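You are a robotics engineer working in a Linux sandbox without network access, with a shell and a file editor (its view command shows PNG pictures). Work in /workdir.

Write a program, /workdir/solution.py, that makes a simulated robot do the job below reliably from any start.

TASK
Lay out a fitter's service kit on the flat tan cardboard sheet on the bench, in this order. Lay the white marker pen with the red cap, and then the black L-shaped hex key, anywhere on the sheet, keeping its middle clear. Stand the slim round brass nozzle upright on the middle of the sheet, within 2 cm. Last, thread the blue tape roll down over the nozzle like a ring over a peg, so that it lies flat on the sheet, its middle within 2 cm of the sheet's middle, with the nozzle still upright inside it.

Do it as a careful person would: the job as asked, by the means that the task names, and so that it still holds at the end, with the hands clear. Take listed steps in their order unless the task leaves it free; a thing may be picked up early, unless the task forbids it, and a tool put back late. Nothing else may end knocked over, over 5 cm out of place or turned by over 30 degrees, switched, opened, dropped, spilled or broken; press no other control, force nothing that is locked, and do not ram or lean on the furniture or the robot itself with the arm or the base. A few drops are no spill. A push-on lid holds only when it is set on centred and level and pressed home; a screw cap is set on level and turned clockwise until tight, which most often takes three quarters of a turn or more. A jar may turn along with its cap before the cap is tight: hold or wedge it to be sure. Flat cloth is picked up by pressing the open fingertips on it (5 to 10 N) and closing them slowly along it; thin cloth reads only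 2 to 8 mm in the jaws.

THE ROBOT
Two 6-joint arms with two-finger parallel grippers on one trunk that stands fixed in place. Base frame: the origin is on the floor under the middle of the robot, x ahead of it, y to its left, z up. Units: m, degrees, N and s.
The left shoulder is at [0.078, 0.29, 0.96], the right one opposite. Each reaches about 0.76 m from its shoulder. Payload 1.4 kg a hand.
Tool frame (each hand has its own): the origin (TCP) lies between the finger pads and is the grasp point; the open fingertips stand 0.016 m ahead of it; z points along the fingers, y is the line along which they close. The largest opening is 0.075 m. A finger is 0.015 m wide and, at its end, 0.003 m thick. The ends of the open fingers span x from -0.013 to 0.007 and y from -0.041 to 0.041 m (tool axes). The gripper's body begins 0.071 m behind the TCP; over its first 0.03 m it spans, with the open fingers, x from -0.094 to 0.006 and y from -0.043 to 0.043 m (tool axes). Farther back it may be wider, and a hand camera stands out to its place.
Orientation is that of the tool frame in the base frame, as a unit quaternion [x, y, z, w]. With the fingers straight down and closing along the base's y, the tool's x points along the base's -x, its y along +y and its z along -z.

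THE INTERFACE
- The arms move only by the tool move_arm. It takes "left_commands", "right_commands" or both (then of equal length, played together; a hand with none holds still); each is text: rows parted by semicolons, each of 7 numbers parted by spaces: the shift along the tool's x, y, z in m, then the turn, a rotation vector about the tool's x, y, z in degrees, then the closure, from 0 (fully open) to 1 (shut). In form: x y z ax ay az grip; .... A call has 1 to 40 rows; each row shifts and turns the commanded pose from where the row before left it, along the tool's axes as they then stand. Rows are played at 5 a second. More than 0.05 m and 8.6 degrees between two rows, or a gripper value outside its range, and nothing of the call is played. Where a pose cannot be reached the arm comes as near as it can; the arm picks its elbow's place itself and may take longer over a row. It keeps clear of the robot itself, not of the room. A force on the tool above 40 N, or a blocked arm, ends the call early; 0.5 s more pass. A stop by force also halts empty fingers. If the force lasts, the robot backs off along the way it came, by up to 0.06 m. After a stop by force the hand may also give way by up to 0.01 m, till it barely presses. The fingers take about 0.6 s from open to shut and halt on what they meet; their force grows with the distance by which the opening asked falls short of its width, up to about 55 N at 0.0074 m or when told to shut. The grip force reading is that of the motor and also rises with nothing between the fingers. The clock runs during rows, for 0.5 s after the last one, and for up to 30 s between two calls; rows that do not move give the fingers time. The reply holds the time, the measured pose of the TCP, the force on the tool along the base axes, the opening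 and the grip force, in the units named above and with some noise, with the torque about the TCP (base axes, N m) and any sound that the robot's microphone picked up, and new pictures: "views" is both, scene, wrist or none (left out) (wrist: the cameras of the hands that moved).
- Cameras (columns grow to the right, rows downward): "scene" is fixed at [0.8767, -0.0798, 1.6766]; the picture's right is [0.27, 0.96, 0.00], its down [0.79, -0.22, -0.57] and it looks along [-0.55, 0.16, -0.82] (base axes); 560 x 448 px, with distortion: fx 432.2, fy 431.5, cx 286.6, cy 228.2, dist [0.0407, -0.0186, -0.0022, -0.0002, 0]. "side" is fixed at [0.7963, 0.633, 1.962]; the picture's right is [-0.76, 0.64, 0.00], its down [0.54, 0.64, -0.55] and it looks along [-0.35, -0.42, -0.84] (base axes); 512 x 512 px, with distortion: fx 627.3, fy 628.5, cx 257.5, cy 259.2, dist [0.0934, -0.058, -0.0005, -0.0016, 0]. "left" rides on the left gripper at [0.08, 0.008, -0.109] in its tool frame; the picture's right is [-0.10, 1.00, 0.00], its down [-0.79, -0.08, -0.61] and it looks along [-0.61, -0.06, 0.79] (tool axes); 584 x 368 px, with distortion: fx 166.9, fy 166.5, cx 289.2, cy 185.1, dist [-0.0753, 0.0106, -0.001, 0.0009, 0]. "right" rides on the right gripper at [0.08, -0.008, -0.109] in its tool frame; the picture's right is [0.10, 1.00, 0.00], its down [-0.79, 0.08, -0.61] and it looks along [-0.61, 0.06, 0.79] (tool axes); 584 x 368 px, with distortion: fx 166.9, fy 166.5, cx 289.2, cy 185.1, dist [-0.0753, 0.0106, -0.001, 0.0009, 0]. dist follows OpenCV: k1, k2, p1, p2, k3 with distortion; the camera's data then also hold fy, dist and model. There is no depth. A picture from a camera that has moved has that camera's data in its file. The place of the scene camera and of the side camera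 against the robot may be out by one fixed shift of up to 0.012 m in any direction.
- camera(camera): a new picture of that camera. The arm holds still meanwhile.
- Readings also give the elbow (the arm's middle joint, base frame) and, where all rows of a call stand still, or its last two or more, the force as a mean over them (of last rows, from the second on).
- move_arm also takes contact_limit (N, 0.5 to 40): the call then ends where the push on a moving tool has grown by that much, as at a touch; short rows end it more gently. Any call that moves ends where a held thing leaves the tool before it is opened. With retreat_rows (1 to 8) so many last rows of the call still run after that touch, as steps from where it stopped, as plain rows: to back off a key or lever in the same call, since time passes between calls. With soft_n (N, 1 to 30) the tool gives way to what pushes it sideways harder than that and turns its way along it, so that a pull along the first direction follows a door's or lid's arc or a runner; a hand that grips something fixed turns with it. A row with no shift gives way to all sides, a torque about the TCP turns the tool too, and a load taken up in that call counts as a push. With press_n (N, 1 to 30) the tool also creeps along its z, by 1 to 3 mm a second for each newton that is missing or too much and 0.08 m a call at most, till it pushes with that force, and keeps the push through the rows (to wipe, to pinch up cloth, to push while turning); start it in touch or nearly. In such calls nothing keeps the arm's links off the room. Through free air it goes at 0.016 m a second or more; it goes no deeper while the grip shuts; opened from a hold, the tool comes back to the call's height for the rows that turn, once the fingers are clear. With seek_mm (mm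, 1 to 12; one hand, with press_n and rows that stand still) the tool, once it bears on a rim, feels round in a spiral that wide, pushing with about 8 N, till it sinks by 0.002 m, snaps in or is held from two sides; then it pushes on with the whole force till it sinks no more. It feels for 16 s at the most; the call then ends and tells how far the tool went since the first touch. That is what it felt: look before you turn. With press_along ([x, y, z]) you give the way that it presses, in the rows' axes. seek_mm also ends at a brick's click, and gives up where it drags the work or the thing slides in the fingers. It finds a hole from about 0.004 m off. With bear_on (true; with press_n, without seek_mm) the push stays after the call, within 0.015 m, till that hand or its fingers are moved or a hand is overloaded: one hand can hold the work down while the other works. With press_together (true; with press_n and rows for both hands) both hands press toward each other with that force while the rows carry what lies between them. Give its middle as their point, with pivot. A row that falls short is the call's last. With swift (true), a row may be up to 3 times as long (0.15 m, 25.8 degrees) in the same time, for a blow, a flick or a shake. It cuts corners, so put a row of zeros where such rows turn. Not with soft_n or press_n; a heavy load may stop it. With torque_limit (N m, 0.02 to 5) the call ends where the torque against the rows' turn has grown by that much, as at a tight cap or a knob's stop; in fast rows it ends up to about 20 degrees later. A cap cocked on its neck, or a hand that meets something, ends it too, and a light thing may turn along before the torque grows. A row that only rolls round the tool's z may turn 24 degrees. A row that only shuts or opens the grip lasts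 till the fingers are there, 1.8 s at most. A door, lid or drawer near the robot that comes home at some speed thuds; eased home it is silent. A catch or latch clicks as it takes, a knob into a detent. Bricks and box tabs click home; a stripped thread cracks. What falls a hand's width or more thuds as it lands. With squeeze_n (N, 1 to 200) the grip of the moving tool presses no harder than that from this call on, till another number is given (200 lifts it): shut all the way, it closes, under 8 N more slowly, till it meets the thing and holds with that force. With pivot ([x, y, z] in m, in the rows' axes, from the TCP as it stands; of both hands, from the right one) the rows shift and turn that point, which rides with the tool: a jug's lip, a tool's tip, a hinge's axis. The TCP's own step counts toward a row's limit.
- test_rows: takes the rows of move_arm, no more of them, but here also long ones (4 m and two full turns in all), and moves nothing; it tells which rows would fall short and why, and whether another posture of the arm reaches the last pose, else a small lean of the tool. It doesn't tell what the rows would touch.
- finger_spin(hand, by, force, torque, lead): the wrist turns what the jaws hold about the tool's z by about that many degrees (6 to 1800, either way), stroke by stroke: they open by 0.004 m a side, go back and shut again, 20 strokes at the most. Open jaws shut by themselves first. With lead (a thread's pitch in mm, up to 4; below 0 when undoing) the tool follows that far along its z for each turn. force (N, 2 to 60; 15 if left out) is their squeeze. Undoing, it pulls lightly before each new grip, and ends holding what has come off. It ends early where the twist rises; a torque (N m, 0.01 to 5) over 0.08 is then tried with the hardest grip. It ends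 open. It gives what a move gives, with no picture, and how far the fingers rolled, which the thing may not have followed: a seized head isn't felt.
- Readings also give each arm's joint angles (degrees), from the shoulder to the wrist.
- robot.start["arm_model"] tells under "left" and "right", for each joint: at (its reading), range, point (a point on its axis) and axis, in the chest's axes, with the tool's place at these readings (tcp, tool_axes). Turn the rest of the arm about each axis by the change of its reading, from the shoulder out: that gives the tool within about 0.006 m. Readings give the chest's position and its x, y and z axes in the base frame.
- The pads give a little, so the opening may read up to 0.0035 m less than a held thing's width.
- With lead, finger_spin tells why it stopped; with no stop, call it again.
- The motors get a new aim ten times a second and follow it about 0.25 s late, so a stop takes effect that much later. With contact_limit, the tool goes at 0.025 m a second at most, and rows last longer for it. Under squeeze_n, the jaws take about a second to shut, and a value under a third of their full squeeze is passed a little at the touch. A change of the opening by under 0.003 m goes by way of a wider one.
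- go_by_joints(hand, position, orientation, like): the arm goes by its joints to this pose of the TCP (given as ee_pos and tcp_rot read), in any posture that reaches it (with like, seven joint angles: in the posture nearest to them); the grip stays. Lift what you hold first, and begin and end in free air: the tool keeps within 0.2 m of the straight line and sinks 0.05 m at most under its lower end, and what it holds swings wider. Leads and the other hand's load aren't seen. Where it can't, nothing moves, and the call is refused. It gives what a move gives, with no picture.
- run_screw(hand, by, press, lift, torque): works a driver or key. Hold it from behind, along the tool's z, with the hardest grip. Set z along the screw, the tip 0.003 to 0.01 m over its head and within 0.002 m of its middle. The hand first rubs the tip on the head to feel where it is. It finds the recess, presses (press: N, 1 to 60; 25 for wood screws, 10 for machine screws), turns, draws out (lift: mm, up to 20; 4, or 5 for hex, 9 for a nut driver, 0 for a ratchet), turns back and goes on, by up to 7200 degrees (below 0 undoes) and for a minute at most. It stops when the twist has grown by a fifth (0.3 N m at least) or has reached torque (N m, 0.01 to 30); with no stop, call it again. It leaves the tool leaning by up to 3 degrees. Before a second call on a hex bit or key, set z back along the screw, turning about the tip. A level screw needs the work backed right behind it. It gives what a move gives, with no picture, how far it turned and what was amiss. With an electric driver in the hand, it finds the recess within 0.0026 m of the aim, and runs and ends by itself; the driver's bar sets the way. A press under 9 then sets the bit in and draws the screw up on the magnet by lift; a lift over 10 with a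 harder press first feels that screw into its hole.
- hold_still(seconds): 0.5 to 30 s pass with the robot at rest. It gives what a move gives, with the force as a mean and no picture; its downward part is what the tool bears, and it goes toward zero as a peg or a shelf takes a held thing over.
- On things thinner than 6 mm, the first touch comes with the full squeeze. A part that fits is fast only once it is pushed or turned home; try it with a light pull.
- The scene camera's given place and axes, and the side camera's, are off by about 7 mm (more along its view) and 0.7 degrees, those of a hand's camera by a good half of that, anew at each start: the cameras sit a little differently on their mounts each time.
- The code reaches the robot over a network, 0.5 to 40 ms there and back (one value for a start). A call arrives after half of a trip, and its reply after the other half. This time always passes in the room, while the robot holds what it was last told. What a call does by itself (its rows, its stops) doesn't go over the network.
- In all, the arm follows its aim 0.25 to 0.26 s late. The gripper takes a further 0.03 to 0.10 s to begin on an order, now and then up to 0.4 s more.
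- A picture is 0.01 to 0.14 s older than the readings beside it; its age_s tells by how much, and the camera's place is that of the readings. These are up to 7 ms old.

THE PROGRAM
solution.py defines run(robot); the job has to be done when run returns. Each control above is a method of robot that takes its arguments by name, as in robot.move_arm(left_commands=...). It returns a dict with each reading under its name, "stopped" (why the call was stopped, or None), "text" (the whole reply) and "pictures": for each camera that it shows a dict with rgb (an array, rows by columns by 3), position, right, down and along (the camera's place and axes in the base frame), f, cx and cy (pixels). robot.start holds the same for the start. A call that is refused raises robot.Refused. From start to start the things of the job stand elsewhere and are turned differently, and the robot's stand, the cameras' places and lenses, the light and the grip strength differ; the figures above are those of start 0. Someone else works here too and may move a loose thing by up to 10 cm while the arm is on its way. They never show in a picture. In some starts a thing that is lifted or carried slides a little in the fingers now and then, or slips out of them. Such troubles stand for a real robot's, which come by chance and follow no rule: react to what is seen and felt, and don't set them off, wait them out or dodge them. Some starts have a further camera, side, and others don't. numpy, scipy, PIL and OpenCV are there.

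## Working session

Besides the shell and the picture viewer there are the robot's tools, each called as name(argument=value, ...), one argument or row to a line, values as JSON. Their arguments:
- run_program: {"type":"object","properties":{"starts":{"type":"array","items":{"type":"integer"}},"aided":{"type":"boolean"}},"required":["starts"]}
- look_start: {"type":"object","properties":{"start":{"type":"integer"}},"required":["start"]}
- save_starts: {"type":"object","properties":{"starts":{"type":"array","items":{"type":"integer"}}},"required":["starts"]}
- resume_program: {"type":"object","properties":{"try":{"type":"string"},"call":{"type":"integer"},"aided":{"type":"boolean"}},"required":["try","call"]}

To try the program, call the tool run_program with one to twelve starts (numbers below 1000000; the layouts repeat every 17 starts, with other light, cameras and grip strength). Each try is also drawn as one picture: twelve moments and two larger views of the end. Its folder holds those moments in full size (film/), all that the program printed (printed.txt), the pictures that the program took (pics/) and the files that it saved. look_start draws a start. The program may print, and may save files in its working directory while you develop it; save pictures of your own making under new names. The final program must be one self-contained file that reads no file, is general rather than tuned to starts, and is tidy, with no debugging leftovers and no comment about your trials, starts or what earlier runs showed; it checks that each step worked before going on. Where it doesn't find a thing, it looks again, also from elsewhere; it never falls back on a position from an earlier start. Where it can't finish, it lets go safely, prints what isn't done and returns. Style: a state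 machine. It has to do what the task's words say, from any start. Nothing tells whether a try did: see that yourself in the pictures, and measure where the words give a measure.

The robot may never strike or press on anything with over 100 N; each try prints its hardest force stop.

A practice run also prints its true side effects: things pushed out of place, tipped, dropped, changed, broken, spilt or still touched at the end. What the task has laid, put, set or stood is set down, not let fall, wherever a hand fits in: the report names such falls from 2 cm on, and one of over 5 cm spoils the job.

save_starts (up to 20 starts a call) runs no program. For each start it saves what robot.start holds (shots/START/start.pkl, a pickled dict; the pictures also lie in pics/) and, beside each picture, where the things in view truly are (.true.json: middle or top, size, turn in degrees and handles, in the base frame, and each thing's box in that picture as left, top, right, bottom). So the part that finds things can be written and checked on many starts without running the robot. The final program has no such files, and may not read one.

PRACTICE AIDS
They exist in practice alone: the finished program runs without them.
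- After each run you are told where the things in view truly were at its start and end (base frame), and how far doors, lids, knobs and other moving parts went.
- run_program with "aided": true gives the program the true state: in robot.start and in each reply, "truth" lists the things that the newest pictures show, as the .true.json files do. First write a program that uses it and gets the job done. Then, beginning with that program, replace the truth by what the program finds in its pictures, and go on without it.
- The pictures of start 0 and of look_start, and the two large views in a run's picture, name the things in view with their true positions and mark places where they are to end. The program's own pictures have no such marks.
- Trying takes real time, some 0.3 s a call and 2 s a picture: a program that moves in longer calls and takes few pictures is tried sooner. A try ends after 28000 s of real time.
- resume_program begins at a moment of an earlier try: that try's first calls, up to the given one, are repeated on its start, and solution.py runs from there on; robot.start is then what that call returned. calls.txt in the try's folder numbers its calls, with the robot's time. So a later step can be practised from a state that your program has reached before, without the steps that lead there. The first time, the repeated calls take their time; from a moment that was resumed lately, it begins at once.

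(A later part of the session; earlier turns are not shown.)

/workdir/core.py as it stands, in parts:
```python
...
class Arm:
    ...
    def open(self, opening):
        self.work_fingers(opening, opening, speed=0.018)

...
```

```bash
cd /workdir && sed -n 1,38p solution.py && sed -n 1152,1683p solution.py
```

```text
"""Lay out a fitter's service kit on the cardboard sheet.

A state machine (class Job) moves one thing at a time: marker, hex key, nozzle,
tape roll. Before each step it looks at what is really done, so a thing that
was moved, missed or dropped is simply taken up again.

Poses are 4 x 4 matrices in the bench frame: the base frame, raised so that
z = 0 is the top of the bench. Lengths are in m and angles in radians. The
sheet's edges serve as a calibration target: each picture of them corrects
what the arms read and where the cameras are thought to be.
"""

from contextlib import suppress
from dataclasses import dataclass
from enum import Enum, auto
from functools import cached_property
from itertools import product

import cv2
import numpy as np
from numpy import radians
from numpy.linalg import inv, norm
from scipy import ndimage
from scipy.linalg import block_diag
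from scipy.optimize import least_squares
from scipy.spatial import ConvexHull, cKDTree
from scipy.spatial.transform import Rotation

SIDES = {"left": 1, "right": -1}
BENCH_HEIGHT, BENCH_HEIGHT_DOUBT = 0.76, 0.02
WORK_AREA = np.array([[0.2, -0.7], [0.8, 0.7]])
SHEET_HALF = np.array([0.085, 0.16])
SHEET_TOP = 0.003
FULL_OPENING = 0.075


# ---------------------------------------------------------------- geometry

class Arm:
    """Moves one soft arm along true tool poses, allowing for the friction in its joints."""

    FRICTION = radians([0.2, 0.75, 0.42, 0.27, 0.34, 0.3])  # how far each joint trails its command
    ROWS_PER_CALL = 40

    def __init__(self, robot, world, side):
        self.robot, self.world, self.side = robot, world, side
        self.chain = world.chains[side]
        self.opening = FULL_OPENING
        self.bias = np.zeros(6)  # what the joints lack wherever they go
        self.start_afresh()

    @property
    def tool(self):
        return self.world.tool(self.side)

    @property
    def gap(self):
        return self.world.gap(self.side)

    @property
    def angles(self):
        return self.world.angles(self.side)

    def postures(self, tools):
        postures, room = self.world.calibration.angles(self.side, tools)
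        if room.min() < -radians(10):
            raise Trouble("a pose is out of reach")
        return postures

    def posture(self, tool):
        return self.postures([tool])[0]

    def start_afresh(self):
        """Take the arm's present posture for the commanded one, as it is at first and after a stop."""
        self.aim = self.angles
        self.lead = np.zeros(6)  # the way that each joint last went
        self.trim = np.zeros(6)  # what the joints lack just here, beyond their bias
        self.commanded = self.chain.forward(self.aim)[0]

    def rows_to(self, posture, opening):
        self.lead = np.clip(self.lead + (posture - self.aim) / radians(0.12), -1, 1)
        self.aim, self.opening = posture, opening
        target = self.chain.forward(posture + self.bias + self.trim + self.FRICTION * self.lead)[0]
        step = inv(self.commanded) @ target
        count = 1 + int(max(norm(step[:3, 3]) / 0.048, norm(turn_of(step)) / radians(8.3)))
        turn, shift = turn_of(step) / count, step[:3, 3] / count
        self.commanded = target
        closure = np.clip(1 - opening / FULL_OPENING, 0, 1)
        return [(*(shift @ pose(turn=turn * done)[:3, :3]), *np.degrees(turn), closure) for done in range(count)]

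    def play(self, postures, openings):
        rows = [" ".join(f"{value:.6f}" for value in row)
                for posture, opening in zip(postures, openings) for row in self.rows_to(posture, opening)]
        for first in range(0, len(rows), self.ROWS_PER_CALL):
            try:
                reply = self.robot.move_arm(**{f"{self.side}_commands": "; ".join(rows[first:first + self.ROWS_PER_CALL])})
            except self.robot.Refused as refusal:
                self.start_afresh()
                raise Trouble(f"a move was refused: {refusal}") from refusal
            self.world.readings.update(reply)
            if reply["stopped"]:
                self.start_afresh()
                raise Trouble(reply["stopped"])

    def check_free(self, goal):
        """If the hand is well short of the goal, something is in its way: stop pushing."""
        if distance(self.tool, goal) > 0.017:
            self.trim[:] = 0
            self.play([self.angles], [self.opening])
            raise Trouble("the hand is held up")

    def follow(self, path, speed=0.16, opening=None):
        """Go through the tool poses, easing in and out."""
        self.aim = self.angles
        postures, path = np.vstack([self.aim, self.postures(path)]), np.array([self.tool, *path])
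        swings = norm(turn_of(inv(path[:-1]) @ path[1:]), axis=1)
        times = np.r_[0, np.cumsum(np.maximum(distance(path[:-1], path[1:]) / speed, swings / radians(26)) + 1e-6)]
        phase = np.linspace(0, 1, 3 + int(5 * times[-1]))[1:]
        eased = (phase - 0.6 * np.sin(2 * np.pi * phase) / (2 * np.pi)) * times[-1]
        postures = np.transpose([np.interp(eased, times, joint) for joint in postures.T])
        self.play(postures, [self.opening if opening is None else opening] * len(postures))

    def travel(self, path, speed, opening=None):
        """A long move through free air, which shows what the joints lack."""
        self.trim[:] = 0
        self.follow(path, speed, opening)
        self.check_free(path[-1])
        self.bias = np.clip(self.bias + 0.25 * (self.aim - self.angles), -radians(1), radians(1))

    def straight(self, goal, speed=0.04):
        start = self.tool
        twist = np.r_[goal[:3, 3] - start[:3, 3], turn_of(goal @ inv(start))]
        self.follow([nudged(start, twist * part, start[:3, 3]) for part in np.linspace(0.2, 1, 5)], speed)
        self.check_free(goal)

    def rise(self, height):
        self.trim[:] = 0
        self.straight(raised(self.tool, height))

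    def settle(self, goal, within):
        """Work off what the tool is short of the goal, in free air."""
        posture = self.posture(goal)
        for _ in range(5):
            if distance(self.tool, goal) < within and norm(turn_of(inv(goal) @ self.tool)) < radians(1):
                return
            self.check_free(goal)
            self.trim = np.clip(self.trim + 0.6 * (self.aim - self.angles), -radians(2), radians(2))
            self.aim = self.angles
            self.play([posture] * 2, [self.opening] * 2)

    def touch_down(self, goal):
        """Sink toward the goal in small steps till the hand is borne. Returns how far above the goal that is."""
        height = self.tool[2, 3] - goal[2, 3]
        while True:
            height -= 0.0025
            self.play([self.posture(raised(goal, height))] * 2, [self.opening] * 2)
            reached = self.tool[2, 3] - goal[2, 3]
            if reached - height > (0.0045 if height < -0.002 else 0.012):
                break
            if height < -0.05:
                raise Trouble("the hand meets no ground")
        self.aim = self.posture(raised(goal, reached - 0.002))
        self.play([self.aim] * 2, [self.opening] * 2)
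        return reached

    def ease_up(self):
        """Rise just till the fingertips are off the ground."""
        start = self.tool
        self.aim = self.angles
        for height in (0.002, 0.0035, 0.005, 0.0065):
            self.play([self.posture(raised(start, height))] * 2, [self.opening] * 2)
            if self.tool[2, 3] > start[2, 3] + 0.002:
                return

    def work_fingers(self, gently_to, then, speed):
        count = 1 + int(5 * abs(gently_to - self.gap) / speed)
        self.play([self.aim] * (count + 2), [*np.linspace(self.gap, gently_to, count + 1)[1:], then, then])

    def open(self, opening):
        self.work_fingers(opening, opening, speed=0.018)

    def shut(self, width):
        """Close on a thing of this width; anew if the fingers halt with hardly any force."""
        for _ in range(3):
            self.work_fingers(width + 0.005, 0, speed=0.03)
            if self.world.readings[f"{self.side}_finger_force"] > 15:
                return


# ------------------------------------------------------- the state machine

class State(Enum):
    SURVEY = auto()
    CHOOSE = auto()
    SEARCH = auto()
    PLAN = auto()
    APPROACH = auto()
    DESCEND = auto()
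    GRASP = auto()
    CARRY = auto()
    SET_DOWN = auto()
    RELEASE = auto()
    RECOVER = auto()
    INSPECT = auto()
    GIVE_UP = auto()
    DONE = auto()


class Job:
    """Each state is a method that does its step, checks it and returns the next state."""

    MOST_PLANS = 20  # for one thing
    MOST_TROUBLES = 25
    CARRY_HEIGHT, THREADING_HEIGHT = 0.042, 0.08

    def __init__(self, robot):
        self.robot = robot
        self.mishaps = Trouble, robot.Refused, ValueError, cv2.error  # the last two: a fit has broken down
        self.world = World(robot.start)
        self.world.see(robot.start["pictures"])
        self.arms = {side: Arm(robot, self.world, side) for side in SIDES}
        self.arm = self.arms["left"]  # the one at work
        self.laid = set()             # the things that were set down on the sheet in their turn
        self.plans = dict.fromkeys(KIT, 0)
        self.troubles = 0
        self.holding = False
        self.thing = self.rest = self.grip = self.target = self.destination = None
        self.detour = None            # the goals and their costs, if the thing is not yet bound for the sheet

    def run(self):
        state = State.SURVEY
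        while state is not State.DONE:
            try:
                state = getattr(self, state.name.lower())()
            except self.mishaps as trouble:
                print(f"{state.name}: {trouble}")
                if state in (State.APPROACH, State.DESCEND, State.GRASP, State.CARRY):
                    self.world.failed_poses.append(self.target)
                self.troubles += 1
                state = State.RECOVER if self.troubles <= self.MOST_TROUBLES else State.GIVE_UP

    # ---- looking and moving about

    def look(self, *sides):
        """Views from these hands and from the fixed cameras."""
        return self.look_with(*self.world.fixed_cameras, *sides)

    def look_with(self, *cameras):
        pictures = {}
        for camera in cameras:
            pictures.update(self.robot.camera(camera=camera)["pictures"])
        views = self.world.see(pictures)
        if self.holding:
            self.world.places[self.thing] = self.arm.tool @ self.grip.in_hand
        return views

    def travel(self, side, goal, opening=FULL_OPENING):
        """Bring an empty hand to the goal, above the things on the bench."""
        self.arm = arm = self.arms[side]
        near = norm(arm.tool[:2, 3] - goal[:2, 3]) < 0.03
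        path = Planner(self.world, side).route(arm.tool, goal, opening, 0 if near else 0.1)
        if opening > arm.opening + 0.005 and path[0][2, 3] > arm.tool[2, 3] + 0.01:
            arm.straight(path[0], speed=0.1)
        arm.travel(path, 0.16, opening)

    def park(self, *sides):
        for side in sorted(sides, key=lambda side: side != self.arm.side):
            goal = tool_pose((0.27, SIDES[side] * 0.43, 0.2), 0, radians(5))
            if distance(self.arms[side].tool, goal) > 0.04:
                self.travel(side, goal)

    def reach(self, side, goal, opening=FULL_OPENING):
        """Bring this hand to the goal, with the other one out of its way."""
        self.park(*SIDES.keys() - {side})
        self.travel(side, goal, opening)

    def look_at(self, side, spot, height, heading):
        """The hand camera's view of a spot, if the arm can get it."""
        goal = Planner(self.world, side).viewpoint(spot, height, radians(SIDES[side] * heading))
        if goal is None:
            return []
        self.reach(side, goal)
        return self.look_with(side)

    # ---- checks

    def in_place(self, thing):
        frame, sheet = self.world.places.get(thing), self.world.sheet
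        if thing not in self.laid or frame is None or thing.is_perched(frame):
            return False
        if thing in (MARKER, KEY):
            return room_on_sheet(thing, frame, sheet) > -0.008
        return thing.is_round(thing.rest_of(frame)) and norm(frame[:2, 3] - sheet[:2, 3]) < 0.016

    def next_thing(self):
        return next((thing for thing in KIT if not self.in_place(thing)), None)

    def has_hold(self):
        return self.arm.gap > max(0.001, 0.3 * self.grip.width - 0.001)

    def check_hold(self):
        if not self.has_hold():
            raise Trouble(f"the {self.thing.name} is not in the hand")

    def follow_slide(self, view):
        """Allow for how the thing has slid in the fingers. Returns how far it has sunk."""
        before, now = self.world.places[self.thing], self.world.in_grip(self.thing, view)
        self.world.places[self.thing], self.grip.in_hand = now, inv(self.arm.tool) @ now
        return before[2, 3] - now[2, 3]

    # ---- deciding how and where to

    def best_transfer(self, thing, goals, ignoring=()):
        return min((Planner(self.world, side, {thing, *ignoring}).transfer(thing, *goals) for side in SIDES),
                   key=lambda transfer: transfer.cost)

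    def best_step(self, thing, ignoring=()):
        """The best next move of the thing toward its place, and its detour if it cannot go there at once.

        A fallen nozzle may first be stood up beside the sheet, and any thing may first be laid
        so that a hand can take it on from there.
        """
        world = self.world
        planner = Planner(world, ignoring={thing, *ignoring})
        rest = thing.rest_of(world.places[thing])
        goals = goals_on_sheet(planner, thing, rest)
        steps = [(self.best_transfer(thing, goals, ignoring), None)]
        if steps[-1][0].cost >= BLOCKED and thing is NOZZLE and not thing.is_round(rest):
            goals = goals_aside(planner, thing, thing.rests[0])
            steps.append((self.best_transfer(thing, goals, ignoring), goals))
        if steps[-1][0].cost >= IMPOSSIBLE:
            frames, costs = goals_aside(planner, thing, rest)
            costs += np.min([Planner(world, side, {thing, *ignoring}).onward(grips(thing, rest), frames, *goals)
                             for side in SIDES], axis=0)
            steps.append((self.best_transfer(thing, (frames, costs), ignoring), (frames, costs)))
        return min(steps, key=lambda step: step[0].cost)

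    def aside(self, thing, rest):
        return goals_aside(Planner(self.world, ignoring={thing}), thing, rest)

    def aim_at_goal(self):
        """Choose where the held thing is to rest, and return the tool's pose above there."""
        planner = Planner(self.world, self.arm.side, {self.thing})
        frames, costs = self.detour or goals_on_sheet(planner, self.thing, self.rest)
        threading = self.thing is TAPE and not self.detour
        if threading:
            # The ring goes a little toward the hand, which leaves the inner finger more room.
            to_hand = unit((frames @ inv(self.grip.in_hand) - frames)[:, :2, 3])
            frames[:, :2, 3] += 0.6 * (self.world.places[NOZZLE] - frames)[:, :2, 3] + 0.003 * to_hand
        tools = frames @ inv(self.grip.in_hand)
        costs = costs + planner.access(frames, [self.grip])[0] + 0.5 * abs(heading_of(tools) - heading_of(self.arm.tool))
        costs += 2 * ramp(norm((tools - self.arm.tool)[:, :2, 3], axis=1), 0.005, 0.05)
        if costs.min() >= IMPOSSIBLE:
            raise Trouble(f"the place for the {self.thing.name} is out of reach")
        self.destination, self.target = frames[costs.argmin()], tools[costs.argmin()]
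        return raised(self.target, self.THREADING_HEIGHT if threading else self.CARRY_HEIGHT)

    # ---- states

    def survey(self):
        """Find the sheet, calibrate both arms on it, and find the kit and the clutter."""
        world = self.world
        views = []
        for side in ("right", "left"):
            middle = world.sheet[:2, 3] if world.calibration.sheet_found else WORK_AREA.mean(0)
            for out, height, heading in ((0.05, 0.13, 15), (0.16, 0.14, -65), (0.32, 0.15, -5)):
                views += self.look_at(side, middle + (0, SIDES[side] * out), height, heading)
        self.park(*SIDES)
        views += self.look()
        if not world.calibration.sheet_found:
            raise Trouble("the sheet is not to be seen")
        world.map_out(views)
        return State.CHOOSE

    def choose(self):
        """Take the first thing of the kit that is not in its place."""
        self.thing = self.next_thing()
        if self.thing is None:
            return State.INSPECT
        self.plans[self.thing] += 1
        if self.plans[self.thing] > self.MOST_PLANS:
            return State.GIVE_UP
        return State.PLAN if self.thing in self.world.places else State.SEARCH

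    def search(self):
        """Look for a lost thing: with the arms out of the way, then with the hands all along the bench."""
        world = self.world
        self.park(*SIDES)
        if self.thing in world.locate(self.look(*SIDES)):
            return State.CHOOSE
        for heading, side, out in product((-10, 40, -60), SIDES, (0.1, 0.3, 0.5)):
            spot = world.sheet[:2, 3] + (0, SIDES[side] * out)
            if self.thing in world.locate(self.look_at(side, spot, 0.15, heading)):
                return State.CHOOSE
        print(f"The {self.thing.name} is nowhere to be seen.")
        return State.GIVE_UP

    def plan(self):
        """Choose the arm and the grip; or, if another thing is in the way, move that aside first."""
        world, wanted = self.world, self.thing
        transfer, self.detour = self.best_step(wanted)
        if transfer.cost >= BLOCKED:
            for other in reversed([thing for thing in KIT if thing in world.places and thing is not wanted]):
                if self.best_step(wanted, {other})[0].cost < transfer.cost - BLOCKED:
                    goals = self.aside(other, other.rest_of(world.places[other]))
                    clearing = self.best_transfer(other, goals)
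                    if clearing.cost < transfer.cost:
                        self.thing, transfer, self.detour = other, clearing, goals
                        break
        if transfer.cost >= IMPOSSIBLE:
            raise Trouble(f"no arm can move the {wanted.name}")
        self.rest = self.thing.rest_of(world.places[self.thing])
        self.arm, self.grip, self.target = self.arms[transfer.side], transfer.grip, transfer.pick
        self.grip.on_ground &= not self.thing.is_perched(world.places[self.thing])
        return State.APPROACH

    def approach(self):
        """Hover over the thing and see from close by where it is now."""
        world, thing = self.world, self.thing
        self.reach(self.arm.side, raised(self.target, HOVER), self.grip.opening)
        due = self.next_thing()
        if thing not in world.locate(self.look(self.arm.side)):
            del world.places[thing]
            return State.SEARCH
        return State.DESCEND if self.next_thing() is due and self.retarget(world.places[thing]) else State.CHOOSE

    def retarget(self, found):
        """Move the target along to where the thing is found, if that is about where it was thought to be."""
        planned = self.target @ self.grip.in_hand
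        if self.thing.is_round(self.rest) and self.thing.coincides(found, planned):
            found = pose(found[:3, 3] - planned[:3, 3]) @ planned
        if norm(self.thing.balls_at(found) - self.thing.balls_at(planned), axis=1).max() > 0.013:
            return False
        self.world.places[self.thing], self.target = found, found @ inv(self.grip.in_hand)
        return True

    def descend(self):
        """Lower the open fingers round the thing, and see that it is still there."""
        arm = self.arm
        above = raised(self.target, HOVER - 0.012)
        arm.straight(above)
        arm.settle(above, 0.003)
        arm.straight(raised(self.target, 0.008 if self.grip.on_ground else 0))
        expected = self.world.places[self.thing]
        sighting = Finder(self.world, self.thing, *self.look_with(arm.side)).fit_resting(expected)
        # From so low down the camera tells well how far aside the thing is, but poorly how far ahead.
        ahead = level(0, 0, 0, heading_of(arm.tool))[:3, 0]
        found = pose(0.7 * ahead * (ahead @ (expected - sighting.frame)[:3, 3])) @ sighting.frame
        if sighting.likeness < 0.58 or not self.retarget(found):
            raise Trouble(f"the {self.thing.name} is not between the fingers")
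        return State.GRASP

    def grasp(self):
        """Shut the fingers on the thing and lift it. If it then hangs by the fingertips, put it back."""
        thing, arm, grip = self.thing, self.arm, self.grip
        arm.settle(raised(self.target, 0.008 if grip.on_ground else 0), 0.002)
        if grip.on_ground:
            arm.touch_down(self.target)
        self.laid -= set(KIT[KIT.index(thing):])
        arm.shut(grip.width)
        self.check_hold()
        if arm.gap > grip.width + 0.005:
            raise Trouble(f"the {thing.name} sits askew in the fingers")
        off = inv(arm.tool) @ self.target
        grip.in_hand = pose(off[:3, 3] * (1, 0, 1), turn_of(off) * (0, 1, 0)) @ grip.in_hand
        self.holding = True
        taken_from = self.world.places[thing]
        arm.rise(self.CARRY_HEIGHT + SHEET_TOP)
        self.check_hold()
        if self.follow_slide(*self.look_with(arm.side)) > 0.015:
            self.detour = taken_from[None], np.zeros(1)
            return State.SET_DOWN
        return State.CARRY

    def carry(self):
        """Bring the thing over its place, and see that all is still ready for it there."""
        world, thing, arm = self.world, self.thing, self.arm
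        for _ in range(4):
            above = self.aim_at_goal()
            planner, load = Planner(world, arm.side, {thing}), thing.balls_at(self.grip.in_hand)
            arm.travel(planner.route(arm.tool, above, self.grip.width, self.CARRY_HEIGHT + SHEET_TOP, load), 0.12)
            self.check_hold()
            views = self.look(arm.side)
            self.follow_slide(views[-1])
            world.locate(views, but=thing)
            if not self.detour and self.next_thing() is not thing:
                raise Trouble(f"the {self.next_thing().name} is no longer in its place")
            if distance(self.aim_at_goal(), above) < 0.012:
                return State.SET_DOWN
        raise Trouble(f"the place for the {thing.name} does not hold still")

    def set_down(self):
        """Lower the thing till it rests."""
        arm = self.arm
        above = self.aim_at_goal()
        arm.straight(above)
        arm.settle(above, 0.003)
        arm.straight(raised(self.target, 0.007))
        too_high = arm.touch_down(self.target)
        self.check_hold()
        if too_high > 0.02 and not self.detour:
            raise Trouble(f"the {self.thing.name} does not come down on the sheet")
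        return State.RELEASE

    def release(self):
        """Let go, rise clear and see how the thing lies."""
        world, thing, arm = self.world, self.thing, self.arm
        if thing is not NOZZLE:
            arm.ease_up()  # fingertips that open on the sheet would drag it along
        self.holding = False
        world.places[thing] = self.destination
        if not self.detour:
            self.laid.add(thing)
        self.let_go()
        world.calibration.loosen_sheet(0.005)
        if thing not in world.locate(self.look(arm.side)):
            del world.places[thing]
        return State.CHOOSE

    def let_go(self):
        arm = self.arm
        arm.open(max(arm.opening, arm.gap + (0.02 if self.thing is NOZZLE else 0.013)))
        arm.rise(max(0, HOVER + 0.025 - arm.tool[2, 3]))

    def put_down_here(self):
        held, self.holding = self.holding and self.has_hold(), False
        if held:
            tool = self.arm.tool
            self.arm.touch_down(raised(tool, -lowest(tool @ self.grip.in_hand, self.thing.balls)))

    def recover(self):
        """After any trouble: put aside what is still held, or else free the hand and look afresh."""
        if self.world.bench is None:
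            return State.SURVEY
        if self.holding and self.has_hold() and not self.detour:
            self.detour = self.aside(self.thing, self.thing.rest_of(self.arm.tool @ self.grip.in_hand))
            return State.CARRY
        self.world.places.pop(self.thing, None)
        self.put_down_here()
        self.let_go()
        self.world.locate(self.look(self.arm.side))
        return State.CHOOSE

    def inspect(self):
        """With both hands clear, look over the whole kit once more; from close by, if need be."""
        world = self.world
        self.park(*SIDES)
        unseen = set(KIT).difference(world.locate(self.look(*SIDES)))
        for side, heading in product(SIDES, (-10, -60)):
            if unseen:
                unseen.difference_update(world.locate(self.look_at(side, world.sheet[:2, 3], 0.15, heading)))
        for thing in unseen:
            del world.places[thing]
        if self.next_thing() is not None:
            return State.CHOOSE
        self.park(*SIDES)
        print("The kit is laid out.")
        return State.DONE

    def give_up(self):
        """Set down what is held, take the hands away and say what is left undone."""
        for step in (self.put_down_here, self.let_go, lambda: self.park(*SIDES)):
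            with suppress(*self.mishaps):
                step()
        print("Not done:", ", ".join(thing.name for thing in KIT if not self.in_place(thing)))
        return State.DONE


def run(robot):
    Job(robot).run()
```

```bash
cd /workdir && python3 -c "
from PIL import Image
ims=[Image.open(f'runs/{r}/film.png').crop((0,0,1280,600)) for r in ('023_start214','023_start217','023_start222')]
o=Image.new('RGB',(1280,1800))
for i,m in enumerate(ims): o.paste(m,(0,600*i))
o.save('slips_023.png')"
```

```text
(no output)
```

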